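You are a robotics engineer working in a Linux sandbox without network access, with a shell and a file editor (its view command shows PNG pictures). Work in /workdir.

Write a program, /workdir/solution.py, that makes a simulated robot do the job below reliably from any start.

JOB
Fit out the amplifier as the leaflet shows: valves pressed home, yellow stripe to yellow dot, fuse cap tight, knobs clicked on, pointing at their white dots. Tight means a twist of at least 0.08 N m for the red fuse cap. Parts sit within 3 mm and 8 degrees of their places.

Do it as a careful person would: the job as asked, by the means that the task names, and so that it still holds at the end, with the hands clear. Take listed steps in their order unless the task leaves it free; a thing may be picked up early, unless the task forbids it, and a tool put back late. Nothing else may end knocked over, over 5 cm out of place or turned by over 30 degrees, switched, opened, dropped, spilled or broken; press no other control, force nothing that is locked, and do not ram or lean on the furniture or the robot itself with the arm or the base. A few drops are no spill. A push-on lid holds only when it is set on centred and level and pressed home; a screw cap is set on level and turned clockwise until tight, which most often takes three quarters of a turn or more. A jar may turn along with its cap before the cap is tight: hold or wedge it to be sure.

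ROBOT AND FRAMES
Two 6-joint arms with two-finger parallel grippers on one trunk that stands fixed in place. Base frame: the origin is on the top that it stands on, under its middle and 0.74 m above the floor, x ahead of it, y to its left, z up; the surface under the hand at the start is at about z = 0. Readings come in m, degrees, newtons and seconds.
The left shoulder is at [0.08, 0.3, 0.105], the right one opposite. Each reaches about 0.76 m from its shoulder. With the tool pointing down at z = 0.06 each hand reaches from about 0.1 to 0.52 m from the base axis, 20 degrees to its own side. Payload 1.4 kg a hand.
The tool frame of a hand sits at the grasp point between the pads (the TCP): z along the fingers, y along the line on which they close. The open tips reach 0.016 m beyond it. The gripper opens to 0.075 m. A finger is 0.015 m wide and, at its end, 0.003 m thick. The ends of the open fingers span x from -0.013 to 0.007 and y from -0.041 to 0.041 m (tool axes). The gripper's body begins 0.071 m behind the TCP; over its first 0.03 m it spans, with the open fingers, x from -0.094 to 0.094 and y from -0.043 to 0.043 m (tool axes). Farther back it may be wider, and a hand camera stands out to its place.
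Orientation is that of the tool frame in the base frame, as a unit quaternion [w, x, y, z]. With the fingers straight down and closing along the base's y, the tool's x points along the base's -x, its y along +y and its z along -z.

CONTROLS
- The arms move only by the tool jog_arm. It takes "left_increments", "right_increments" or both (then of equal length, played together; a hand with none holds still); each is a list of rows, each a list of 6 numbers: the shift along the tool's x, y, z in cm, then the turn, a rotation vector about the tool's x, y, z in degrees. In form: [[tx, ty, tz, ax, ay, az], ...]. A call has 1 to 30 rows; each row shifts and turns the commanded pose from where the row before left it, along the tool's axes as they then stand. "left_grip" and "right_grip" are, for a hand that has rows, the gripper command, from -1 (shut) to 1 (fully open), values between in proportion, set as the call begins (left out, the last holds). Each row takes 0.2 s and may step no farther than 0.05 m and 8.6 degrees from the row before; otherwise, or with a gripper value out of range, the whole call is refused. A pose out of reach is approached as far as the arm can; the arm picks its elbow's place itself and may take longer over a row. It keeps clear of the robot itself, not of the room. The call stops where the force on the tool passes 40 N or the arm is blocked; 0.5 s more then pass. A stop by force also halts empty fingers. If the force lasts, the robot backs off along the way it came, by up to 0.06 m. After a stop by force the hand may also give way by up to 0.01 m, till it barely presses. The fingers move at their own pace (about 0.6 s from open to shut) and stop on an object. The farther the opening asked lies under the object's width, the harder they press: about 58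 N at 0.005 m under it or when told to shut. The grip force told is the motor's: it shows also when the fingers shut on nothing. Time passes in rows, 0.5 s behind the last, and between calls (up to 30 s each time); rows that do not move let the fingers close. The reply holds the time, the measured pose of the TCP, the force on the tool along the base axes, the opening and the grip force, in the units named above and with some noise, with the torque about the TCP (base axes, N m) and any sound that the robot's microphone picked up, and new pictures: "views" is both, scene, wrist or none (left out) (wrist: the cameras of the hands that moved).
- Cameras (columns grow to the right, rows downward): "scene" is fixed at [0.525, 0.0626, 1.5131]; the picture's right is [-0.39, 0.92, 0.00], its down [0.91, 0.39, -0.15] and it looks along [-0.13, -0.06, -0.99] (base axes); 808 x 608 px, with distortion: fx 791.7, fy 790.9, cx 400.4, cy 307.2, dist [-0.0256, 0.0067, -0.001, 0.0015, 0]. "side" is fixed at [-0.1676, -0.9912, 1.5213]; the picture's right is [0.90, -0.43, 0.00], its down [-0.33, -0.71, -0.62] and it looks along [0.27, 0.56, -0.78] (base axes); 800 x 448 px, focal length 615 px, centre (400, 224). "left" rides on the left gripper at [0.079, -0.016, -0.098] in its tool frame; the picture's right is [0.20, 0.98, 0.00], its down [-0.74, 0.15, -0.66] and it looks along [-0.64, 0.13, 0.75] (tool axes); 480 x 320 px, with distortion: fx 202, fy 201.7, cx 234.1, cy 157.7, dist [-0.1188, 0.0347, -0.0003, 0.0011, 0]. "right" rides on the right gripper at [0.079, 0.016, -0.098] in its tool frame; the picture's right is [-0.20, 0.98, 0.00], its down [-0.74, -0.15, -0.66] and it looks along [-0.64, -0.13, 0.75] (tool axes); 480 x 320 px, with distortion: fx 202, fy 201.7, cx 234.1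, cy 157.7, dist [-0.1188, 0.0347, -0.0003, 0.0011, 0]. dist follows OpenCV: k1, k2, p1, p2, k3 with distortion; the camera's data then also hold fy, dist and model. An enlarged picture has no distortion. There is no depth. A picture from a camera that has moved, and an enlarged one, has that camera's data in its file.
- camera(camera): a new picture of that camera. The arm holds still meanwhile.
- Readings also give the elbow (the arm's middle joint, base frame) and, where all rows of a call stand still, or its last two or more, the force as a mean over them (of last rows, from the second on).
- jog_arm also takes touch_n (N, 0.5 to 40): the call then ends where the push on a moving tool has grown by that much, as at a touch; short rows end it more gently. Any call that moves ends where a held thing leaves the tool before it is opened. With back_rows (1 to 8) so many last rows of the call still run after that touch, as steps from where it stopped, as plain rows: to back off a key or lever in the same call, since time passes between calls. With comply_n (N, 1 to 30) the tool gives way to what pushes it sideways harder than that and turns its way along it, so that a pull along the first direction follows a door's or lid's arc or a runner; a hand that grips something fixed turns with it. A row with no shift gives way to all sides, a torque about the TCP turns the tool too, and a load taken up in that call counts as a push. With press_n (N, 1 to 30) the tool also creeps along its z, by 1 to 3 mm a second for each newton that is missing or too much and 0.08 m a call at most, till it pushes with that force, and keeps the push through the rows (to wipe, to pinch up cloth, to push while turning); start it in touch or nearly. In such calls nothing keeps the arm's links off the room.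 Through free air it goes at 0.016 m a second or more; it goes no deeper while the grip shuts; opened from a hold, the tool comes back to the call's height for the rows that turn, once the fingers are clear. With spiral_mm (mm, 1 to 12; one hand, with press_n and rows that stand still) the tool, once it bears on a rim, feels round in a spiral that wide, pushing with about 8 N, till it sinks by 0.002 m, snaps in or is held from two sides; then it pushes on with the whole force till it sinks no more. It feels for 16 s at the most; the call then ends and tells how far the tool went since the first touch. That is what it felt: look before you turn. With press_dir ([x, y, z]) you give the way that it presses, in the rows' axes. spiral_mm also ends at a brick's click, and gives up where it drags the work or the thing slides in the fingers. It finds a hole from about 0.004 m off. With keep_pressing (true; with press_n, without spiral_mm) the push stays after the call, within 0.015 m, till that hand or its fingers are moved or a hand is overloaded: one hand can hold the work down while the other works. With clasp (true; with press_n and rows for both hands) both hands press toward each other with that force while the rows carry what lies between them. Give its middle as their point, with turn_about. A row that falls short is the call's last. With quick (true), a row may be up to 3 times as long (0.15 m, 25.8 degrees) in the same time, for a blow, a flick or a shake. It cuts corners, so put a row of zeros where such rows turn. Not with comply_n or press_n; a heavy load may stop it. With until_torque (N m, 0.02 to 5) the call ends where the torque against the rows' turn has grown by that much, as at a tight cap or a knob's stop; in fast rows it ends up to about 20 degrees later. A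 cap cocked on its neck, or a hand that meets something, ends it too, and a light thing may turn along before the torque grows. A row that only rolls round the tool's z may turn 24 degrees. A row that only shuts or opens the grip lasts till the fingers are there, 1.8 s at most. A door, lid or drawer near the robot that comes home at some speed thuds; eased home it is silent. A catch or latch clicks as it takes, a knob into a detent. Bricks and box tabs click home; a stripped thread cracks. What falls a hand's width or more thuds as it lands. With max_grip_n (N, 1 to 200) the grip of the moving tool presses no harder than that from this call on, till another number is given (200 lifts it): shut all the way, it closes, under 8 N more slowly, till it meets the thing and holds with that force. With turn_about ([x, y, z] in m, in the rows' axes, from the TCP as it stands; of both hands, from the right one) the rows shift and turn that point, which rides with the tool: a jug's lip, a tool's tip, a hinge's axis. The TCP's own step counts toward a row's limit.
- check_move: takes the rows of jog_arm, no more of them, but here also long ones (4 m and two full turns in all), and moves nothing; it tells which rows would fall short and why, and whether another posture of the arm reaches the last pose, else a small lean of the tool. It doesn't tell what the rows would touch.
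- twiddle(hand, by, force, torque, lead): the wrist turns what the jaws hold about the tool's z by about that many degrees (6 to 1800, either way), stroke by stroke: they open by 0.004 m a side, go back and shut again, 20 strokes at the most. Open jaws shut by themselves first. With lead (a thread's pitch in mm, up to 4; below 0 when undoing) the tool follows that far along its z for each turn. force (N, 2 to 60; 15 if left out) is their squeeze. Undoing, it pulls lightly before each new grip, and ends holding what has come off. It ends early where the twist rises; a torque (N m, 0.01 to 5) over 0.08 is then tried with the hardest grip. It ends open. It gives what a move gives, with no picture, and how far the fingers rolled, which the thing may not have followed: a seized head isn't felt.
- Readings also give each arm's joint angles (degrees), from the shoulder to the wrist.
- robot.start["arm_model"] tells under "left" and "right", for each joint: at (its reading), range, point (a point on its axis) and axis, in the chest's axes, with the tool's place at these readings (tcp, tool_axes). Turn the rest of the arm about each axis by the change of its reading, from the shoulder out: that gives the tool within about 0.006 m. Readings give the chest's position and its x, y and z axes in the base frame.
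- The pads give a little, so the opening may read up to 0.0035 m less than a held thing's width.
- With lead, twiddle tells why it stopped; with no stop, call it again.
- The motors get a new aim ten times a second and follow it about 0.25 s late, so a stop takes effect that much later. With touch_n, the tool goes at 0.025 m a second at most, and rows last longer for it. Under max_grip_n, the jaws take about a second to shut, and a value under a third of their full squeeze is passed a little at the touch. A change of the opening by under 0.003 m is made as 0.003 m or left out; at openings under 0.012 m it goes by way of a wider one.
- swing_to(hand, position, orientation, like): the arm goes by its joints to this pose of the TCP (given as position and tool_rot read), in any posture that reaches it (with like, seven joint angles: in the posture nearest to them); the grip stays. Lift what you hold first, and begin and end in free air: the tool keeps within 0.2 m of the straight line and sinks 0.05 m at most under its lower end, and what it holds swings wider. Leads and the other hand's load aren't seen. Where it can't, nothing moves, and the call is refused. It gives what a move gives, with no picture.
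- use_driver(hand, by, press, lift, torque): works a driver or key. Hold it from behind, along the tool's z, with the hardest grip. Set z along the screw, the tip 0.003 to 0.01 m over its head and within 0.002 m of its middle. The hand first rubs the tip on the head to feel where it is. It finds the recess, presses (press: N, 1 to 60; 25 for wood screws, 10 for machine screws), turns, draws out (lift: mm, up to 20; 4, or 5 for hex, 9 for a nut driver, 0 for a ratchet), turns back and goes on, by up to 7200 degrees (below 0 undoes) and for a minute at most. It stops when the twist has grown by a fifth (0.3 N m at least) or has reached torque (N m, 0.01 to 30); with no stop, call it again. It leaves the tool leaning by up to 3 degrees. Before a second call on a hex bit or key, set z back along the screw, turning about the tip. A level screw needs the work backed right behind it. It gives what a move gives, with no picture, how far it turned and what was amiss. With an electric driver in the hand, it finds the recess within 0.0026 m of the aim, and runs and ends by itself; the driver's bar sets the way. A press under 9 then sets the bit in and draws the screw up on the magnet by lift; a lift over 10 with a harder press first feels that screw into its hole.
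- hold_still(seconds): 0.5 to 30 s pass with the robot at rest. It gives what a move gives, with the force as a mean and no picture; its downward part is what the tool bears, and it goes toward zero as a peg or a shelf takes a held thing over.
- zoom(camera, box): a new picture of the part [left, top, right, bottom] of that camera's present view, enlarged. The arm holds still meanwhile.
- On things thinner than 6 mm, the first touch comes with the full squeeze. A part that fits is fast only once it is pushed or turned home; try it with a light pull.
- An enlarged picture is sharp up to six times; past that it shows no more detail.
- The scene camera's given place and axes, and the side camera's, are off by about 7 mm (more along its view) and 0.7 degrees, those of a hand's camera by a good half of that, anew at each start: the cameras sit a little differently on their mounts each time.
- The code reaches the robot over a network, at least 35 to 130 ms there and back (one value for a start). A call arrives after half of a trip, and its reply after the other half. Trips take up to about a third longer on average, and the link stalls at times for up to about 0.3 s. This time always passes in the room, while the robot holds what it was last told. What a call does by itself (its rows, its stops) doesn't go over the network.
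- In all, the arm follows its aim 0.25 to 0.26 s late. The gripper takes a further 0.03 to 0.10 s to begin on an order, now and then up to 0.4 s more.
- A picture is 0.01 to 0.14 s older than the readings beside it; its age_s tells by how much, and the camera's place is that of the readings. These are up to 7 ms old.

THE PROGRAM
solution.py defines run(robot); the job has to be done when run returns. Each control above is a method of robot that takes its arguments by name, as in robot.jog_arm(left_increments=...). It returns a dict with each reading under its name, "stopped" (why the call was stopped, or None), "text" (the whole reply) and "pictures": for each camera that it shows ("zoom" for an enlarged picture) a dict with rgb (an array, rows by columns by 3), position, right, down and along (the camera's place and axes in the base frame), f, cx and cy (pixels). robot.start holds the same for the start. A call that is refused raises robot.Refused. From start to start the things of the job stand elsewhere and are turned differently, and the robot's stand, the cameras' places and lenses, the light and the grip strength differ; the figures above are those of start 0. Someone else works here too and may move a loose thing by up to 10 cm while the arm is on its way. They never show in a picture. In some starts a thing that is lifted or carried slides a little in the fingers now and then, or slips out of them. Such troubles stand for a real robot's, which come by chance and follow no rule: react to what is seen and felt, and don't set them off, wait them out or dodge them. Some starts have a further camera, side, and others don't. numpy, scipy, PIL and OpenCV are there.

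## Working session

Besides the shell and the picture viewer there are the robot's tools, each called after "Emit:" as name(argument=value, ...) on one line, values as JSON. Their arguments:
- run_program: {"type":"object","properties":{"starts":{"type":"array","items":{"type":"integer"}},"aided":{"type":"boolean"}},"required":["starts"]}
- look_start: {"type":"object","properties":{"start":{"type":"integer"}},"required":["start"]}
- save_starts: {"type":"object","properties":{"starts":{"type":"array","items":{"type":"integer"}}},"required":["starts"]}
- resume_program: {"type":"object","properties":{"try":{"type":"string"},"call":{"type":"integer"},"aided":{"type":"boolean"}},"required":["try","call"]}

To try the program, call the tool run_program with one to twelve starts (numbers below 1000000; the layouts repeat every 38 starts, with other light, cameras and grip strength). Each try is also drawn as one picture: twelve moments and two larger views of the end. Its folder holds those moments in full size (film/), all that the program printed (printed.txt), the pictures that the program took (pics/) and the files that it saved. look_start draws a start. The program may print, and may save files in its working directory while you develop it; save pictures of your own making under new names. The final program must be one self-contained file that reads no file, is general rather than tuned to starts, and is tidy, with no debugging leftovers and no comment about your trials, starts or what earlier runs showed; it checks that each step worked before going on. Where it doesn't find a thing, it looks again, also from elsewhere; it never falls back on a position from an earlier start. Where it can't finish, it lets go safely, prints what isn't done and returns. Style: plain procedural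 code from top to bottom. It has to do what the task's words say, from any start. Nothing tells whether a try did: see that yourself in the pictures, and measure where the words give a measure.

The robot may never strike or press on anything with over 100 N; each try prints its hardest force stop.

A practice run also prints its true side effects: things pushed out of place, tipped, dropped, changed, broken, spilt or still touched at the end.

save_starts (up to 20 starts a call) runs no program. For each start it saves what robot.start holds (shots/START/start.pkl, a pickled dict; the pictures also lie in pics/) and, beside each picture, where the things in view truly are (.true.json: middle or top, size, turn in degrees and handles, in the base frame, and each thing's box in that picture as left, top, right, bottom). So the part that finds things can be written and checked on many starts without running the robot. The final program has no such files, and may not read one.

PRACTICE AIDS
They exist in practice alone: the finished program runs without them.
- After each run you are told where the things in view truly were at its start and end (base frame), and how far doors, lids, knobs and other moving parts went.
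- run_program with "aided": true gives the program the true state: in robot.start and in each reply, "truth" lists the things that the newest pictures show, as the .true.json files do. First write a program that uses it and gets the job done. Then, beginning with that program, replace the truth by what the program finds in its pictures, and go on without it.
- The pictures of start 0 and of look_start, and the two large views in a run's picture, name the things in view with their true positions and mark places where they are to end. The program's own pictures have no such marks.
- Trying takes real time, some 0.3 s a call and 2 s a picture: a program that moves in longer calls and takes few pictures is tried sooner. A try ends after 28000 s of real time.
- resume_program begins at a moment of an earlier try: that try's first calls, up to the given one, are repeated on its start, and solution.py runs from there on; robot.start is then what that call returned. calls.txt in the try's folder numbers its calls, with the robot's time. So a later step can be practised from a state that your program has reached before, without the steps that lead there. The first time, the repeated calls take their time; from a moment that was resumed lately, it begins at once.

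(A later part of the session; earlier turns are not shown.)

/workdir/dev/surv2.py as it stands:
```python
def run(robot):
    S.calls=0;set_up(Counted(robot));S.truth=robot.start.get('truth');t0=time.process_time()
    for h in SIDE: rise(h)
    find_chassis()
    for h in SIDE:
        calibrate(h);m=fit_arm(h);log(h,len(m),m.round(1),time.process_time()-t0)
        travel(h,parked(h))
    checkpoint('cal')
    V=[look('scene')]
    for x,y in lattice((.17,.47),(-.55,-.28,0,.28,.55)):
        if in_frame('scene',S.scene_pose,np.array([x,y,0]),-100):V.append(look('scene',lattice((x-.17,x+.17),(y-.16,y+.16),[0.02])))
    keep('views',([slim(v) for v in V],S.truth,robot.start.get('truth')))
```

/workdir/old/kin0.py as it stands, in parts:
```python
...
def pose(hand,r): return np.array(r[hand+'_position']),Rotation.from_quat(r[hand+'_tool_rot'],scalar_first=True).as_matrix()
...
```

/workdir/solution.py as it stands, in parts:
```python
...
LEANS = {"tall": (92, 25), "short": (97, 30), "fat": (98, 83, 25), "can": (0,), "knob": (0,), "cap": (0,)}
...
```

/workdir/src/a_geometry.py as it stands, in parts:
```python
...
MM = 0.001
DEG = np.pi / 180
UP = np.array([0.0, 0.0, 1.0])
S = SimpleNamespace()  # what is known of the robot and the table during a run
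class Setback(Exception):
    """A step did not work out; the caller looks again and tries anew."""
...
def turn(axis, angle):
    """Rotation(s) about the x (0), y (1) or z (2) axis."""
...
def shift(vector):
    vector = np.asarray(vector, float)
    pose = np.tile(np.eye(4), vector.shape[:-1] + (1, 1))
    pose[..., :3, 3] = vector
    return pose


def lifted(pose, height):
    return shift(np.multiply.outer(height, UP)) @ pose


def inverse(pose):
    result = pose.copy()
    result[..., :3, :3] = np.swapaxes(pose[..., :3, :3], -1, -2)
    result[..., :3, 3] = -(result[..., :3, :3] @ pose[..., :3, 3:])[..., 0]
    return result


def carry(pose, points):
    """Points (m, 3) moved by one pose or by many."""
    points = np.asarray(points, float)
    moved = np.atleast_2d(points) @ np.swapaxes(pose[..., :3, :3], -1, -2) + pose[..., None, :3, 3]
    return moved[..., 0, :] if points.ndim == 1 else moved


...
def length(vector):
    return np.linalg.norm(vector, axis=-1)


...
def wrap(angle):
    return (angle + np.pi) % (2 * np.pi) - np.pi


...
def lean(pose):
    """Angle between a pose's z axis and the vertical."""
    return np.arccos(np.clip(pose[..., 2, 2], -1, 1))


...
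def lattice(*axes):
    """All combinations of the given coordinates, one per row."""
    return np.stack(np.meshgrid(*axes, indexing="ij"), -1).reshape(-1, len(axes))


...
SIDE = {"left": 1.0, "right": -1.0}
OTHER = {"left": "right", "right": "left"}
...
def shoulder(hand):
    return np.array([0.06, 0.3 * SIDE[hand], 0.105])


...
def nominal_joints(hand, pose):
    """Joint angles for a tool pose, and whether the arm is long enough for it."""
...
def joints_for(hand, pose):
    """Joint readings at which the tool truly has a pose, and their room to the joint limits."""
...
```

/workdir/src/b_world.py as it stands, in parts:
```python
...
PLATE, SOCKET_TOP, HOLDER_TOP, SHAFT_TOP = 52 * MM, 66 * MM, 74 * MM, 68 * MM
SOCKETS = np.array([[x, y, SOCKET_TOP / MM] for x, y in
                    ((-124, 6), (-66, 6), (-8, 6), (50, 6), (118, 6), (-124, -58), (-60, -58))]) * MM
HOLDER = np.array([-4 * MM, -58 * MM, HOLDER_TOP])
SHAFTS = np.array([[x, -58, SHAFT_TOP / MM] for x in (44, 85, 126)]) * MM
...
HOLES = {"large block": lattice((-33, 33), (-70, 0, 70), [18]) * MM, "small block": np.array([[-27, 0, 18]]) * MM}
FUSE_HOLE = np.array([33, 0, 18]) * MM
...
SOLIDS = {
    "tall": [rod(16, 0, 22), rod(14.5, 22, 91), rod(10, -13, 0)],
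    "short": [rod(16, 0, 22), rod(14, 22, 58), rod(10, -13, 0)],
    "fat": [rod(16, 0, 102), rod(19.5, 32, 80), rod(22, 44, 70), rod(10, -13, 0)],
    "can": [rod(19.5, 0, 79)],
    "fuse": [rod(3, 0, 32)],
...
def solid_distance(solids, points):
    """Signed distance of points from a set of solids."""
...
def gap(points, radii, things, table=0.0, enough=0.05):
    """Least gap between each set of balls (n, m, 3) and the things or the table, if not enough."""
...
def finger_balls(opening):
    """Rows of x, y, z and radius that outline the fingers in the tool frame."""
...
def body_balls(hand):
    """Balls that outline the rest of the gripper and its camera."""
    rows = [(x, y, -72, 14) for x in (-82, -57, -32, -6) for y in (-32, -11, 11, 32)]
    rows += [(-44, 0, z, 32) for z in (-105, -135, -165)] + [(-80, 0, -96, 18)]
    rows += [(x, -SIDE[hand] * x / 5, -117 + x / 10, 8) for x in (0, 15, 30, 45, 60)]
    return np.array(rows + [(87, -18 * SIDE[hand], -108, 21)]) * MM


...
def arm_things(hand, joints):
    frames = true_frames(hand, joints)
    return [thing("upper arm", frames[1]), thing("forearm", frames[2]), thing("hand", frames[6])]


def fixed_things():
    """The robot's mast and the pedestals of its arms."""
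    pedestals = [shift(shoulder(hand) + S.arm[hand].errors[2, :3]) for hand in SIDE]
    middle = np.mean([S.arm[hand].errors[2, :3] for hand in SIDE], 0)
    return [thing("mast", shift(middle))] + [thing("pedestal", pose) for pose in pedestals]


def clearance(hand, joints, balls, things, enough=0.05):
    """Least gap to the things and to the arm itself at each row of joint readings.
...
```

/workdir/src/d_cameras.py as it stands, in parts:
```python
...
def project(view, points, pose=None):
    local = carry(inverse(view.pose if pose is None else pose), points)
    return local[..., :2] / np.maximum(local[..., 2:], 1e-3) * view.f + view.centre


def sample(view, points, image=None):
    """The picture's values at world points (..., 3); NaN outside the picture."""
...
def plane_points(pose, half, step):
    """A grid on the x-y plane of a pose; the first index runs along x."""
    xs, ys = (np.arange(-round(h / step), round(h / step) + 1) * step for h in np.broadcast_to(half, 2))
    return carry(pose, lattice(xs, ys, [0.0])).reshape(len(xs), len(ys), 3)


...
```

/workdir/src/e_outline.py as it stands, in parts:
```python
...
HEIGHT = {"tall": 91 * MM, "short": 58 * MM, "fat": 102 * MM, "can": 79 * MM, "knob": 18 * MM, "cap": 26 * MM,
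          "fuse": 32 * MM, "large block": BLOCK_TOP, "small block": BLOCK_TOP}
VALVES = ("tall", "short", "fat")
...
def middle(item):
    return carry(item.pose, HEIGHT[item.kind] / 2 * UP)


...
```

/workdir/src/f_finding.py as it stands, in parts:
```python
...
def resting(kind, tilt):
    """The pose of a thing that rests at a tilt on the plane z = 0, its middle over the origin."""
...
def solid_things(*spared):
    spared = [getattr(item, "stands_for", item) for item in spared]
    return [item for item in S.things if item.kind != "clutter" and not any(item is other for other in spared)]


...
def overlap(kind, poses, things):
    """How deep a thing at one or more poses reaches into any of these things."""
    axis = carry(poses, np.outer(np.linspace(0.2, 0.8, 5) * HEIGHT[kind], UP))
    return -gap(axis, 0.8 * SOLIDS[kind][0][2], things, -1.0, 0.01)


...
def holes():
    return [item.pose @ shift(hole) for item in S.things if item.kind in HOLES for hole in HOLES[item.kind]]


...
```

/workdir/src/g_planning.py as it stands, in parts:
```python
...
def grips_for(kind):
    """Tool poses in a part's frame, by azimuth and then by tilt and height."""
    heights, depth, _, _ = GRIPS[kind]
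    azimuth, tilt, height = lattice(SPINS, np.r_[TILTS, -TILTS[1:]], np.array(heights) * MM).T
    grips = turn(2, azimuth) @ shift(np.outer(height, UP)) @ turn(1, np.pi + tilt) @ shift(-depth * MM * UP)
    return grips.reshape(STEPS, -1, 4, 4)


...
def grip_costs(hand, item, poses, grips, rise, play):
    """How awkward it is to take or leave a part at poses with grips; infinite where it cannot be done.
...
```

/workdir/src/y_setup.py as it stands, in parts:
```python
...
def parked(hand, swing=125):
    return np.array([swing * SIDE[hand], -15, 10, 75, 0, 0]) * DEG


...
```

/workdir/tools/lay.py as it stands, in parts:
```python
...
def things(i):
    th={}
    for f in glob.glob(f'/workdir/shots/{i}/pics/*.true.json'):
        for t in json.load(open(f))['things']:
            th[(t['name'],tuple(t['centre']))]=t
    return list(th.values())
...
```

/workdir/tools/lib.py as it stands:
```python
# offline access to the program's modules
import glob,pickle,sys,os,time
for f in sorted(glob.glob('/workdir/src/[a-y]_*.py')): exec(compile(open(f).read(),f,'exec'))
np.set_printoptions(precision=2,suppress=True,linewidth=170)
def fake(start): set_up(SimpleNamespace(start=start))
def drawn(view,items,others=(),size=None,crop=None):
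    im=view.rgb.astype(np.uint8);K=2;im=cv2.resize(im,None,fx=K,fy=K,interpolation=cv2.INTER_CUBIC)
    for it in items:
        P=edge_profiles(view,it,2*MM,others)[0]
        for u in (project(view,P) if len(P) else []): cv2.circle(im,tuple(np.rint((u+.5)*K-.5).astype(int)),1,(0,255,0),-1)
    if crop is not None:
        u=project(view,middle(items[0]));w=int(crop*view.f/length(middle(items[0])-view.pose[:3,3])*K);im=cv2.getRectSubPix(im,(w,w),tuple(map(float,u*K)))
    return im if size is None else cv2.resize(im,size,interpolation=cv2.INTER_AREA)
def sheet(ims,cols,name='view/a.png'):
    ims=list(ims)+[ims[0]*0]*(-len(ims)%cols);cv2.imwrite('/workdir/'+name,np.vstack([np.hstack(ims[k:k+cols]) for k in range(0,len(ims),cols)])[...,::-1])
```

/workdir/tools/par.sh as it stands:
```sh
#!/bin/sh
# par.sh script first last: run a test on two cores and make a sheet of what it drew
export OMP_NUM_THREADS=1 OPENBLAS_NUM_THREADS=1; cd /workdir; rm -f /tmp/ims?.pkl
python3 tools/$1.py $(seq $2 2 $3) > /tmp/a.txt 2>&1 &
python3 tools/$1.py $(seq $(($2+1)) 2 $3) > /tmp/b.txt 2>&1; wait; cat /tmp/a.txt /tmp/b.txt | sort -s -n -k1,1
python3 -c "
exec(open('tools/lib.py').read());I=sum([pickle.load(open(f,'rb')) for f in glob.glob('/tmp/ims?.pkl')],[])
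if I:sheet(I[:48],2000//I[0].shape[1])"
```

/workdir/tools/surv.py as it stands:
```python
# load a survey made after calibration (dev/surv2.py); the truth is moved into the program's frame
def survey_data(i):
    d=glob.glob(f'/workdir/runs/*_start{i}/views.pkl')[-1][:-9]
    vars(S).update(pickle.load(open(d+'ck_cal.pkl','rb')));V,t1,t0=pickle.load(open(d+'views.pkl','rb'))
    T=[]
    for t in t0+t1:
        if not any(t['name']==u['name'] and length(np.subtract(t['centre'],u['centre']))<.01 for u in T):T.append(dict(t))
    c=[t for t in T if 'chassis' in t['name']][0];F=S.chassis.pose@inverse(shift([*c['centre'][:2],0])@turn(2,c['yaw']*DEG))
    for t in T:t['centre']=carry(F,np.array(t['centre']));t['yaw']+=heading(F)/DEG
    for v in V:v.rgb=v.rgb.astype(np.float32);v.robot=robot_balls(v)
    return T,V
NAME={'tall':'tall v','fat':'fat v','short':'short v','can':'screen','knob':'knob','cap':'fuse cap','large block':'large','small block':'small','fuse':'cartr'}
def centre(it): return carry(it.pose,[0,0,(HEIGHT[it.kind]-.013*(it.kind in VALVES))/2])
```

View /workdir/start0/pics/000_scene.png

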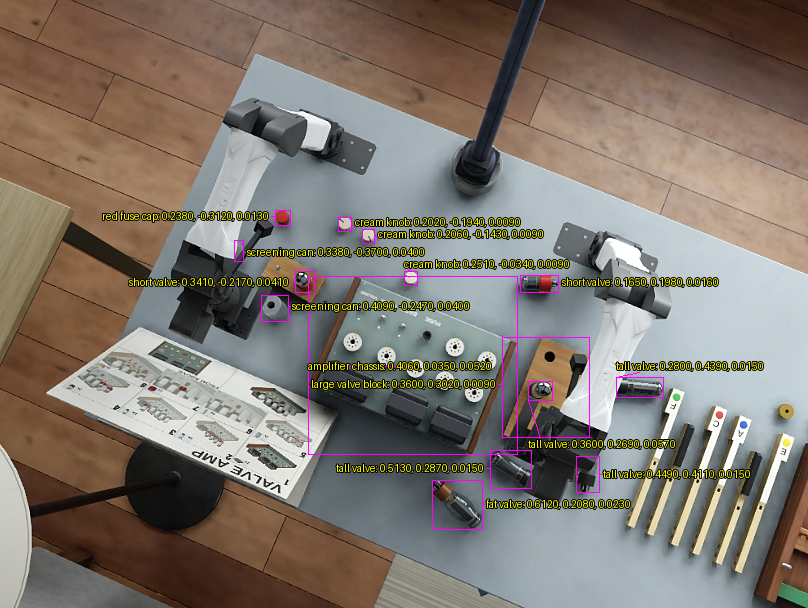

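```bash
cd /workdir && cat > tools/t_src.py <<'EOF'
exec(open('/workdir/tools/lib.py').read());exec(open('/workdir/tools/surv.py').read())
def fam(hs,depth,tilts,n=72):
    a,t,h=lattice(np.arange(n)*2*np.pi/n,np.array(tilts)*DEG,np.array(hs)*MM).T
    return turn(2,a)@shift(np.outer(h,UP))@turn(1,np.pi+t)@shift(-depth*MM*UP),a,t,h
for i in map(int,sys.argv[1:]):
    T,z=survey_data(i);S.things=pickle.load(open(f'data/things{i}.pkl','rb'));S.chassis=S.things[0];S.shunned=[]
    S.things=[it for it in S.things if it.kind not in NAME or it.kind in HOLES or min(length(centre(it)-t['centre']) for t in T)<.02]
    for it in S.things:
        if it.kind in VALVES and lean(it.pose)>.1:
            cnt=lambda G:[int(np.isfinite(grip_costs(h,it,it.pose,G,.022,3.5*MM)).sum()) for h in SIDE]
            a=cnt(grips_for(it.kind))
            if sum(a)>12:continue
            m=middle(it);r=m-shoulder('left' if m[1]>0 else 'right');ax=it.pose[:3,2]
            s='%d %s at %s r=%.2f axis-vs-radial %d lean %d now %s'%(i,it.kind,m[:2],np.hypot(*r[:2]),wrap(np.arctan2(ax[1],ax[0])-np.arctan2(r[1],r[0]))/DEG,lean(it.pose)/DEG,a)
            hs=GRIPS[it.kind][0];tl=np.arange(-170,180,10)
            s+=' tilts %s'%cnt(fam(hs,7,tl)[0])+' shallow %s'%cnt(fam(hs,12,tl)[0])
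            old=GRIPS[it.kind];GRIPS[it.kind]=(old[0],7,31.4,50);s+=' base %s'%cnt(fam([11],12,tl)[0]);GRIPS[it.kind]=old
            print(s)
EOF
tools/par.sh t_src 38 49
```

```text
38 fat at [0.61 0.23] r=0.56 axis-vs-radial 78 lean 97 now [0, 0] tilts [19, 0] shallow [42, 0] base [48, 0]
38 tall at [0.51 0.29] r=0.45 axis-vs-radial -99 lean 95 now [5, 0] tilts [24, 0] shallow [99, 0] base [58, 0]
38 short at [0.17 0.2 ] r=0.14 axis-vs-radial -29 lean 100 now [3, 3] tilts [7, 6] shallow [29, 27] base [32, 33]
39 short at [ 0.33 -0.05] r=0.37 axis-vs-radial 126 lean 99 now [4, 5] tilts [15, 19] shallow [46, 53] base [40, 51]
40 tall at [0.34 0.4 ] r=0.30 axis-vs-radial -29 lean 94 now [7, 0] tilts [28, 0] shallow [149, 0] base [83, 0]
40 short at [ 0.43 -0.25] r=0.37 axis-vs-radial 76 lean 100 now [0, 1] tilts [0, 12] shallow [0, 39] base [0, 56]
40 fat at [0.54 0.13] r=0.51 axis-vs-radial -13 lean 100 now [0, 0] tilts [28, 0] shallow [40, 0] base [91, 5]
41 short at [ 0.37 -0.14] r=0.35 axis-vs-radial 96 lean 95 now [0, 7] tilts [0, 31] shallow [2, 66] base [0, 69]
41 fat at [0.57 0.23] r=0.52 axis-vs-radial -78 lean 97 now [4, 0] tilts [45, 0] shallow [79, 0] base [175, 0]
42 short at [0.23 0.31] r=0.17 axis-vs-radial 90 lean 97 now [1, 0] tilts [1, 0] shallow [60, 0] base [28, 0]
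42 fat at [0.53 0.38] r=0.48 axis-vs-radial 49 lean 94 now [2, 0] tilts [28, 0] shallow [45, 0] base [79, 0]
43 short at [ 0.41 -0.12] r=0.39 axis-vs-radial 88 lean 96 now [0, 0] tilts [0, 0] shallow [0, 0] base [0, 0]
43 tall at [0.45 0.52] r=0.45 axis-vs-radial -49 lean 94 now [3, 0] tilts [23, 0] shallow [108, 0] base [74, 0]
43 tall at [0.56 0.29] r=0.50 axis-vs-radial 75 lean 91 now [10, 0] tilts [58, 0] shallow [108, 0] base [24, 0]
44 tall at [0.47 0.26] r=0.41 axis-vs-radial 15 lean 97 now [5, 0] tilts [29, 0] shallow [112, 0] base [58, 3]
44 fat at [0.63 0.09] r=0.61 axis-vs-radial -42 lean 99 now [0, 0] tilts [10, 0] shallow [17, 0] base [52, 7]
44 tall at [0.24 0.32] r=0.18 axis-vs-radial -11 lean 90 now [12, 0] tilts [39, 0] shallow [120, 0] base [22, 0]
44 short at [ 0.49 -0.29] r=0.43 axis-vs-radial -101 lean 96 now [0, 6] tilts [0, 27] shallow [0, 47] base [0, 45]
45 short at [0.18 0.09] r=0.24 axis-vs-radial 171 lean 95 now [3, 2] tilts [9, 5] shallow [32, 8] base [35, 8]
45 short at [ 0.43 -0.33] r=0.37 axis-vs-radial 80 lean 90 now [0, 10] tilts [0, 31] shallow [0, 62] base [0, 49]
45 tall at [0.48 0.23] r=0.42 axis-vs-radial -22 lean 95 now [10, 0] tilts [36, 0] shallow [129, 0] base [48, 0]
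46 tall at [0.6  0.27] r=0.54 axis-vs-radial -60 lean 88 now [5, 0] tilts [56, 0] shallow [152, 0] base [47, 0]
46 fat at [0.59 0.07] r=0.58 axis-vs-radial -120 lean 95 now [0, 0] tilts [0, 0] shallow [4, 0] base [11, 0]
46 tall at [0.38 0.3 ] r=0.32 axis-vs-radial -15 lean 93 now [6, 0] tilts [35, 0] shallow [139, 0] base [83, 0]
47 tall at [0.29 0.43] r=0.27 axis-vs-radial -37 lean 95 now [6, 0] tilts [30, 0] shallow [139, 0] base [100, 0]
47 tall at [0.36 0.41] r=0.32 axis-vs-radial -137 lean 88 now [12, 0] tilts [27, 0] shallow [81, 0] base [50, 0]
47 tall at [0.47 0.42] r=0.43 axis-vs-radial -38 lean 92 now [6, 0] tilts [22, 0] shallow [106, 0] base [52, 0]
47 short at [0.2  0.33] r=0.14 axis-vs-radial 167 lean 95 now [0, 0] tilts [1, 0] shallow [10, 0] base [32, 1]
47 fat at [0.52 0.33] r=0.46 axis-vs-radial 3 lean 98 now [3, 0] tilts [36, 0] shallow [55, 0] base [96, 0]
48 tall at [0.38 0.23] r=0.32 axis-vs-radial -71 lean 89 now [6, 0] tilts [43, 0] shallow [129, 0] base [56, 0]
48 short at [0.13 0.31] r=0.07 axis-vs-radial -75 lean 100 now [0, 0] tilts [0, 0] shallow [0, 0] base [0, 0]
48 tall at [0.61 0.36] r=0.55 axis-vs-radial -16 lean 94 now [0, 0] tilts [13, 0] shallow [61, 0] base [33, 0]
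48 tall at [0.21 0.45] r=0.22 axis-vs-radial -19 lean 93 now [12, 0] tilts [27, 0] shallow [123, 0] base [43, 0]
49 short at [ 0.4  -0.11] r=0.39 axis-vs-radial 53 lean 97 now [0, 1] tilts [1, 12] shallow [7, 41] base [8, 85]
49 tall at [0.42 0.43] r=0.38 axis-vs-radial 26 lean 86 now [10, 0] tilts [37, 0] shallow [124, 0] base [23, 0]
49 fat at [0.5  0.26] r=0.44 axis-vs-radial 54 lean 97 now [2, 0] tilts [10, 0] shallow [20, 0] base [45, 0]
```

```bash
cd /workdir && cat > tools/t_crop.py <<'EOF'
exec(open('/workdir/tools/lib.py').read());exec(open('/workdir/tools/surv.py').read())
ims=[]
for a in sys.argv[1:]:
    i,x,y=a.split(',');T,z=survey_data(int(i));p=np.array([float(x),float(y),.015])
    v=max(z[1:],key=lambda v:-np.abs(project(v,p)/v.size-.5).max())
    im=np.nan_to_num(sample(v,plane_points(shift(p)@turn(2,np.pi),.12,.0005))).astype(np.uint8);cv2.putText(im,a,(3,15),0,.5,(255,255,0),2);ims.append(im)
sheet(ims,3)
EOF
python3 tools/t_crop.py 43,.41,-.12 48,.13,.31 46,.59,.07 47,.2,.33 44,.63,.09 42,.23,.31
```

```text
(no output)
```

View /workdir/view/a.png

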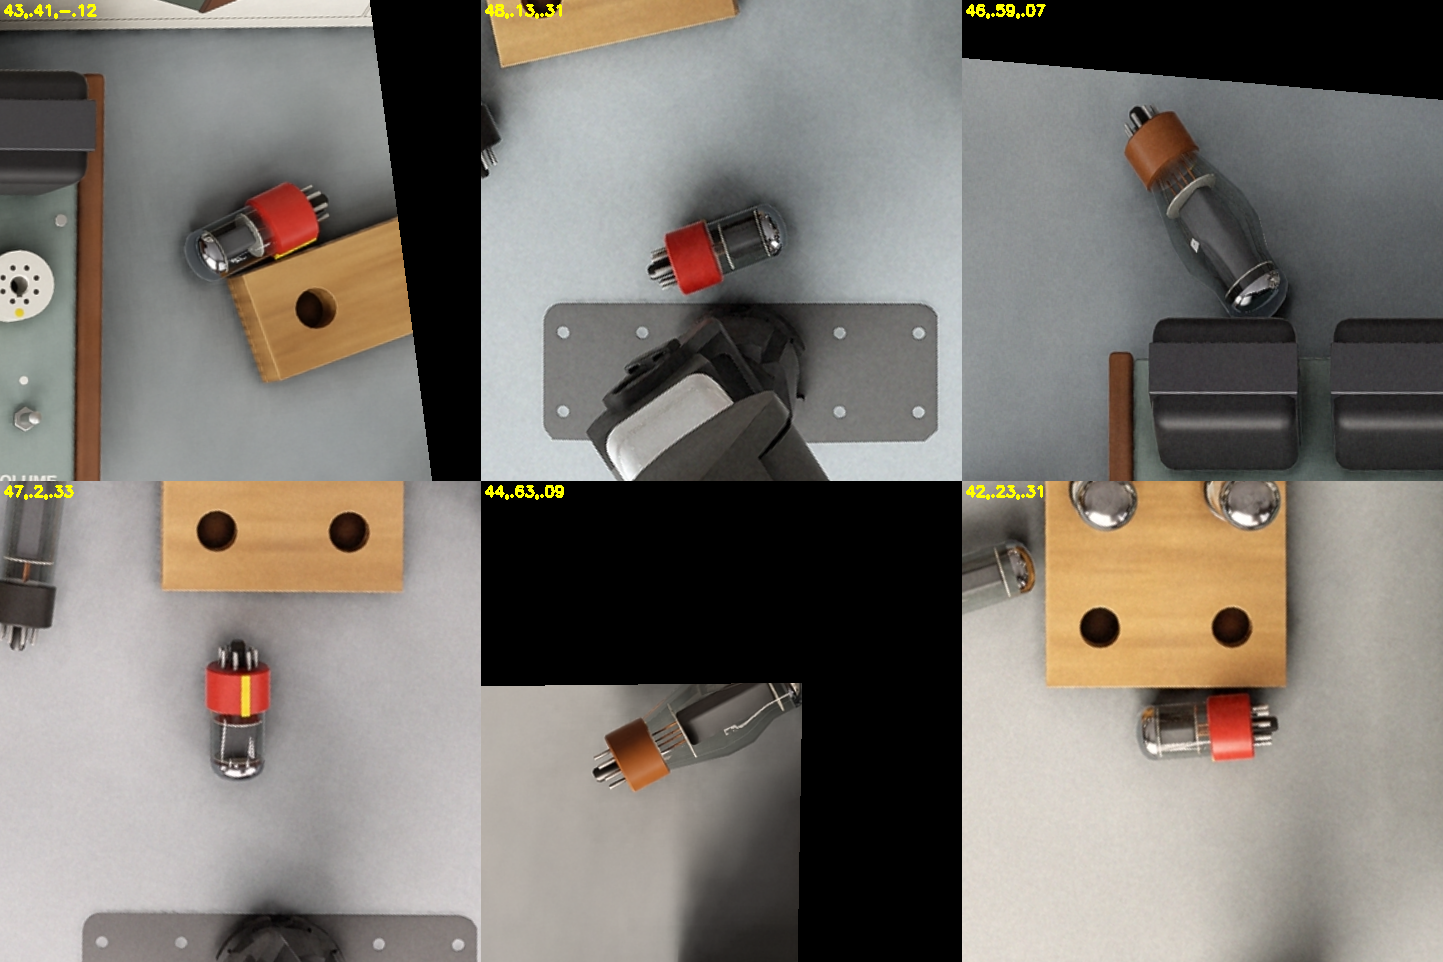

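```bash
cd /workdir && cp src/g_planning.py old/g_planning_v1.py && cat > src/g_planning.py <<'EOF'


# ---------------------------------------------------------------- choosing grips and places

# Ways to grip each part: at which height, how far toward the fingertips, how wide it is there (mm), and a cost.
GRIPS = {"tall": [(38, 7, 29, 0), (52, 7, 29, 0), (66, 7, 29, 0), (52, 11.5, 29, 1), (11, 11.5, 32, 1)],
         "short": [(38, 7, 28, 0), (38, 11.5, 28, 1), (11, 11.5, 32, 1)],
         "fat": [(58, 5, 44, 0), (58, 11, 44, 1), (11, 11.5, 32, 1.5)],
         "can": [(52, 7, 39, 0), (67, 7, 39, 0)],
         "fuse": [(28, 11, 6, 0)], "cap": [(19, 9, 26, 0)], "knob": [(12, 9, 24, 0)]}
SQUEEZE = {"tall": 50, "short": 50, "fat": 50, "can": 11, "fuse": 18, "cap": 25, "knob": 50}  # N
STEPS = 36
SPINS = np.arange(STEPS) * 2 * np.pi / STEPS
TILTS = np.array([0, 10, 20, 32, 45, 56, 67, 78, 90, 105, 120, 135, 148]) * DEG
MARKED = VALVES + ("knob",)  # parts whose spin matters
FINGERTIP = 17.5 * MM * UP
# How far above its seat a part first touches the chassis, and where else it may catch on the way down (mm).
LEDGES = {"tall": (13,), "short": (13,), "fat": (13,), "can": (72, 35, 14), "fuse": (18,), "cap": (17, 7), "knob": (12,)}


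def grip_families(kind):
    """For each way to grip a part: tool poses in its frame by azimuth and tilt, the width, and the cost."""
    families = []
    for height, depth, width, cost in GRIPS[kind]:
        grips = shift(height * MM * UP) @ turn(1, np.pi + np.r_[TILTS, -TILTS[1:]]) @ shift(-depth * MM * UP)
        balls = np.vstack([finger_balls((width + 1) * MM), body_balls("left")])
        grips = grips[(solid_distance(SOLIDS[kind], carry(grips, balls[:, :3])) > balls[:, 3]).all(1)]
        families.append((turn(2, SPINS)[:, None] @ grips, width * MM, cost))
    return families


def backed_off(hand, kind, poses, grips):
    """Tool poses from which open fingers slide straight onto a part; pitched outward where the wrist needs it."""
    down, across = np.maximum(-grips[..., 2, 2], 1e-3), np.maximum(length(grips[..., :2, 2]), 1e-3)
    over_top = (HEIGHT[kind] + 10 * MM + 6 * MM * across - carry(grips, FINGERTIP)[..., 2]) / down
    distance = np.minimum(over_top, (GRIPS[kind][0][2] / 2 + 12) * MM / across + 10 * MM)
    plain = poses @ grips @ shift(np.multiply.outer(-distance, UP))
    tip = carry(plain, FINGERTIP)
    pivot = shift(tip) @ turn(2, np.arctan2(*(tip - shoulder(hand)).T[1::-1]).T)
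    pitched = pivot @ turn(1, -12 * DEG) @ inverse(pivot) @ plain
    return np.where((joints_for(hand, plain)[1] > 5 * DEG)[..., None, None], plain, pitched)


def grip_costs(hand, item, poses, grips, rise, opening):
    """How awkward it is to take or leave a part at poses with grips; infinite where it cannot be done.

    The part has to `rise` straight up, and the fingers need room to stand at an `opening`.
    """
    poses, grips = np.broadcast_arrays(poses, grips)
    tools = poses @ grips
    costs, able = np.full(tools.shape[:-2], np.inf), nominal_joints(hand, tools)[1] & (tools[..., 2, 2] < 0.3)
    able &= (carry(tools, body_balls(hand)[:, :3])[..., 2] > 0.01).all(-1)
    tools, backed = tools[able], backed_off(hand, item.kind, poses[able], grips[able])
    joints, room = joints_for(hand, np.stack([tools, backed, lifted(tools, rise)]))
    room = np.minimum(room, 82 * DEG - np.abs(joints[..., 4])).min(0)
    free = np.where((room > 2.5 * DEG) & (np.ptp(joints, axis=0).max(-1) < 50 * DEG), np.inf, 0.0)
    things = [other for other in S.things if other is not item] + arm_things(OTHER[hand], parked(OTHER[hand]))
    for along in (0.0, 1.0, 0.5):
        left = free > MM
        rows = joints[0][left] + along * (joints[1][left] - joints[0][left])
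        free[left] = np.minimum(free[left], clearance(hand, rows, finger_balls(opening), things, 0.012) - 3 * MM * along)
    found = np.maximum(1.5 - room / (7 * DEG), 0) ** 2 + np.maximum(1.6 - free / (5 * MM), 0) ** 2
    for failed in S.shunned:
        apart = length((tools - failed)[..., :3, 3]) / 0.02 + length((tools - failed)[..., :3, 2]) / 0.4
        found += 4 * np.exp(-apart ** 2)
    costs[able] = np.where(free > MM, found, np.inf)
    return costs


def leaving_costs(hand, item, sites, grips, width):
    """Costs, by site, spin and grip, of setting a part down; the first site is its seat in the amplifier."""
    tilt = np.arccos(np.clip(-grips[..., 2, 2], -1, 1))
    costs = []
    for number, site in enumerate(sites):
        poses = site @ turn(2, SPINS) if grips.ndim == 2 else site
        rise = (7 + LEDGES[item.kind][0]) * MM if number == 0 else 0.02
        slant = tilt / (30 * DEG) if number == 0 else tilt / (90 * DEG) * (lean(site) < 1)
        costs.append(grip_costs(hand, item, poses, grips, rise, width + 8 * MM) + slant ** 2)
    return np.array(costs)


def table_spots(item, count):
    """Free places on the table, spread out, the nearest to the amplifier first."""
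    spots = lattice(np.arange(0.16, 0.5, 0.02), np.arange(-0.5, 0.5, 0.02), [0])
    room = gap(spots[:, None] + 0.02 * UP, 0.0, [other for other in S.things if other is not item] + fixed_things(), -1.0, 0.1)
    spots = spots[room > 0.035 + HEIGHT[item.kind] / 2]
    merit, chosen = -length(spots - S.chassis.pose[:3, 3]) - np.abs(spots[:, 1]), []
    while len(chosen) < count and np.isfinite(merit).any():
        chosen.append(spots[merit.argmax()])
        merit[length(spots - chosen[-1]) < 0.07] = -np.inf
    return chosen


def resting_sites(item, choice):
    """Poses in which a part may be set down on its way: none, upright ones, or also lying ones."""
    sites = []
    if choice > 0 and item.kind in VALVES:
        others = [other for other in solid_things(item) if other.kind not in HOLES]
        sites += [hole for hole in holes() if overlap("can", hole, others) < 0]
    elif choice > 0 and item.kind == "fuse":
        sites += [block.pose @ shift(FUSE_HOLE - 14 * MM * UP) for block in S.things if block.kind == "small block"]
    elif choice > 0:
        sites += [shift(spot) for spot in table_spots(item, 6)]
    if choice > 1:
        lying = resting(item.kind, LEANS[item.kind][0] * DEG if item.kind in VALVES else np.pi / 2)
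        sites += [shift(spot) @ turn(2, angle) @ lying for spot in table_spots(item, 5) for angle in SPINS[::6]]
    return sites


def prospects(item, seat, choice):
    """Sites for a part, the cost from each site and spin to the seat, and that from each grip of each hand."""
    sites = [seat] + resting_sites(item, choice)
    costs = np.concatenate([np.stack([leaving_costs(hand, item, sites, grips, width) + cost / 2 for hand in SIDE], 1)
                            for grips, width, cost in grip_families(item.kind)], -1).astype(np.float32)
    spun = np.stack([np.roll(costs, -k, 2) for k in range(STEPS)], 1)  # site, spin, hand, azimuth, tilt
    remaining = np.full((len(sites), STEPS), np.inf, np.float32)
    remaining[0, :1 if item.kind in MARKED else STEPS] = 0
    for _ in range(4):
        holding = (spun + remaining[..., None, None, None]).min((0, 1))
        remaining[1:] = 3 + (spun[1:] + holding).min((2, 3, 4))
    if item.kind in MARKED and not item.spun:
        remaining = np.minimum(remaining, 40).mean(1, keepdims=True) + np.zeros(STEPS)
        remaining[0] = np.inf
    return sites, remaining, (spun + remaining[..., None, None, None]).min((0, 1))


def plan(item, seat):
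    """The first grip on the cheapest way to a part's seat, with set-downs and new grips where needed."""
    families, plays = grip_families(item.kind), (7 * MM, 3.5 * MM)
    taking = np.array([[np.hstack([grip_costs(hand, item, item.pose, grips, 0.022, width + 2 * play) + cost / 2
                                   for grips, width, cost in families]) + (play < 5 * MM) for hand in SIDE]
                       for play in plays])
    if not np.isfinite(taking).any():
        return None
    for choice in range(3):
        sites, remaining, holding = prospects(item, seat, choice)
        total = taking + holding
        if total.min() < taking.min() + 4 + 6 * choice:
            break
    play, hand, azimuth, tilt = np.unravel_index(total.argmin(), total.shape)
    grip, width = [(grip, width) for grips, width, _ in families for grip in grips[azimuth]][tilt]
    route = SimpleNamespace(cost=total.min(), item=item, hand=list(SIDE)[hand], grip=grip, width=width,
                            opening=width + 2 * plays[play], seat=seat, sites=sites, remaining=remaining)
    return route if np.isfinite(route.cost) else None


def choose_place(route, seating):
    """The best pose in which to leave the part as it is now held, and whether that is its seat."""
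    grip = inverse(S.arm[route.hand].hold)
    for choice in (1, 2, None):
        total = leaving_costs(route.hand, route.item, route.sites, grip, route.width)
        total += np.vstack([route.remaining[:1] if seating else np.full((1, STEPS), np.inf), np.minimum(route.remaining[1:], 99)])
        site, spin = np.unravel_index(total.argmin(), total.shape)
        if total.min() < (99 if choice else np.inf):
            return route.sites[site] @ turn(2, SPINS[spin]), site == 0
        if choice:
            route.sites, route.remaining, _ = prospects(route.item, route.seat, choice)
    raise Setback(f"there is no place for the {NAMES[route.item.kind]}")


NAMES = {"tall": "tall valve", "short": "short valve", "fat": "fat valve", "can": "screening can", "fuse": "fuse",
         "cap": "fuse cap", "knob": "knob"}


def seats():
    """The parts' kinds and seats, in the chassis frame, in the order of the leaflet's steps."""
    valves = zip(["tall"] * 4 + ["fat"] + ["short"] * 2, shift(SOCKETS) @ turn(2, -np.pi / 2))
    cans = [("can", shift([x, y, PLATE])) for x, y, _ in SOCKETS[5:]]
    fuse = [("fuse", shift(HOLDER - 18 * MM * UP)), ("cap", shift(HOLDER - 7 * MM * UP))]
    knobs = [("knob", shift(shaft - 12 * MM * UP) @ turn(2, np.pi / 2)) for shaft in SHAFTS]
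    return list(valves) + cans + fuse + knobs
EOF
cat > tools/t_plan.py <<'EOF'
exec(open('/workdir/tools/lib.py').read());exec(open('/workdir/tools/surv.py').read())
for i in map(int,sys.argv[1:]):
    T,z=survey_data(i);S.things=pickle.load(open(f'data/things{i}.pkl','rb'));S.chassis=S.things[0];S.shunned=[];t0=time.time();s=''
    S.things=[it for it in S.things if it.kind not in NAME or it.kind in HOLES or min(length(centre(it)-t['centre']) for t in T)<.02]
    for it in S.things:it.home=False;it.spun=getattr(it,'spun',False) or lean(it.pose)<.1
    for kind,seat in seats():
        seat=S.chassis.pose@seat;s+=' '+kind[:2]
        C=sorted([it for it in S.things if it.kind==kind and not it.home],key=lambda it:lean(it.pose))
        if not C:s+='?';continue
        it=C[0]
        for leg in range(5):
            r=plan(it,seat)
            if r is None:s+='!!(at%s)'%(np.round(it.pose[:2,3],2));it.pose=seat;it.home=True;break
            S.arm[r.hand].hold=inverse(r.grip);p,done=choose_place(r,True)
            s+='%s%.0f/%d'%(r.hand[0].upper(),r.cost,np.arccos(-r.grip[2,2])/DEG+.5)+('t' if r.opening-r.width<.01 else '')+('_' if lean(p)>1 else '');it.pose=p
            if done:it.home=True;break
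            if not it.spun and lean(p)<.1:it.spun=True;it.pose=p@turn(2,S.random.uniform(0,7))
    print(i,'%.0fs'%(time.time()-t0),s.replace('np.int64',''))
EOF
time tools/par.sh t_plan 38 49; df -h /workdir | tail -1; du -sh runs
```

```text
38 19s  taL3/10L0/10 taL4/56L0/10 taL6/67L0/10 taL8/90_L4/45L0/20 faL9/67tL4/10L1/32 shL3/45 shR7/56R2/32 caR2/45 caR1/32 fuR2/20 caR0/20 knR3/10 knR2/0 knR2/0
39 9s  taL0/0 taL4/45L0/0 taL5/56L0/0 taL6/67L0/0 faL0/10 shL4/56L0/0 sh? caL0/20 caL0/20 fuL2/10 caL0/0 knR3/20 knL4/32 knL1/0
40 13s  taL0/0 taL0/10 taL4/56L0/10 taL7/67L0/20 faL8/135_L5/67R0/10 shL0/0 sh!!(at[ 0.42 -0.28]) caR1/32 caR1/20 fuR1/0 caR0/10 knR2/0 knR1/0 knR2/0
41 19s  taL0/0 taL4/45L0/0 taL4/56L0/0 taL4/56L0/0 faL8/90_L4/56L0/20 shL0/0 shR9/78_L5/56L0/0 caR0/20 caR1/20 fuR1/0 caR0/0 knR2/0 knR2/0 knR3/10
42 18s  taL0/10 taL0/10 taL4/56L0/10 taL4/45L0/10 faL7/135_L4/67L0/10 shR6/56L0/10 shL9/90_L5/56L0/0 caL1/20 caL2/45 fuR3/32 caL1/32 knL1/0 knL3/20 knR2/10
43 17s  taL0/0 taL5/67L0/0 taL8/90_L3/45 taL8/105_L4/56L0/10 faL0/10 shL0/0 sh!!(at[ 0.42 -0.15]) caL1/32 caL0/20 fuR2/20 caL0/0 knL1/0 knL1/0 knR4/10t
44 21s  taL0/10 taL5/56L0/20 taL5/56L2/20 taL8/105_R4/45R0/10 faL7/148_R4/56R0/10 shL0/0 shR7/67R0/10 caL0/20 caR0/20 fuR1/0 caR0/10 knR2/0 knR2/0 knR2/0
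45 26s  taL0/10 taL5/56L0/10 taL5/45tR0/10 taL8/90_R4/45R1/0 faL3/0R0/20 shR9/90_L6/56R0/20 shL9/67_L5/56R0/20 caR1/32 caR1/20 fuR1/0 caR0/0 knR1/0 knR2/0 knR2/0
46 26s  taL0/10 taL6/67L1/20 taL8/105_L5/45L2/20 taL9/78_L6/45L1/32 faL11/105t_L6/56R1/32 shL0/0 shR0/20 caR1/32 caR1/20 fuR1/0 caR0/10 knR3/10 knR1/0 knR2/10
47 27s  taL3/10L0/10 taL5/56L0/10 taL8/105_L5/56L0/20 taL6/67L0/20 faL8/135_L6/67L1/32 shR3/45L0/0 shL8/105_R4/45 caL0/20 caR1/32 fuR2/10 caR0/20 knL2/0 knR2/0 knR2/0
48 27s  taL9/120_R4/56L0/0 taL8/120_R4/56L0/0 taL5/56L0/10 taL8/120_L4/56L0/10 faL4/45L0/20 shR0/10 sh!!(at[0.12 0.33]) caR0/20 caL0/20 fuR1/10 caR0/10 knR2/0 knR3/20 knL4/20
49 24s  taL0/10 taL6/67L0/10 taL9/90_L5/56L0/20 taL6/67L1/20 faL10/105_L7/67L2/45 shL0/10 shR9/105_L5/56L0/20 caL0/20 caR1/32 fuR3/32 caR1/32 knL4/32 knL5/45 knR5/45
/dev/vda        252G  3.6G   78G   5% /
1.4G	runs
real	2m5.312s
user	4m3.813s
sys	0m1.768s
```

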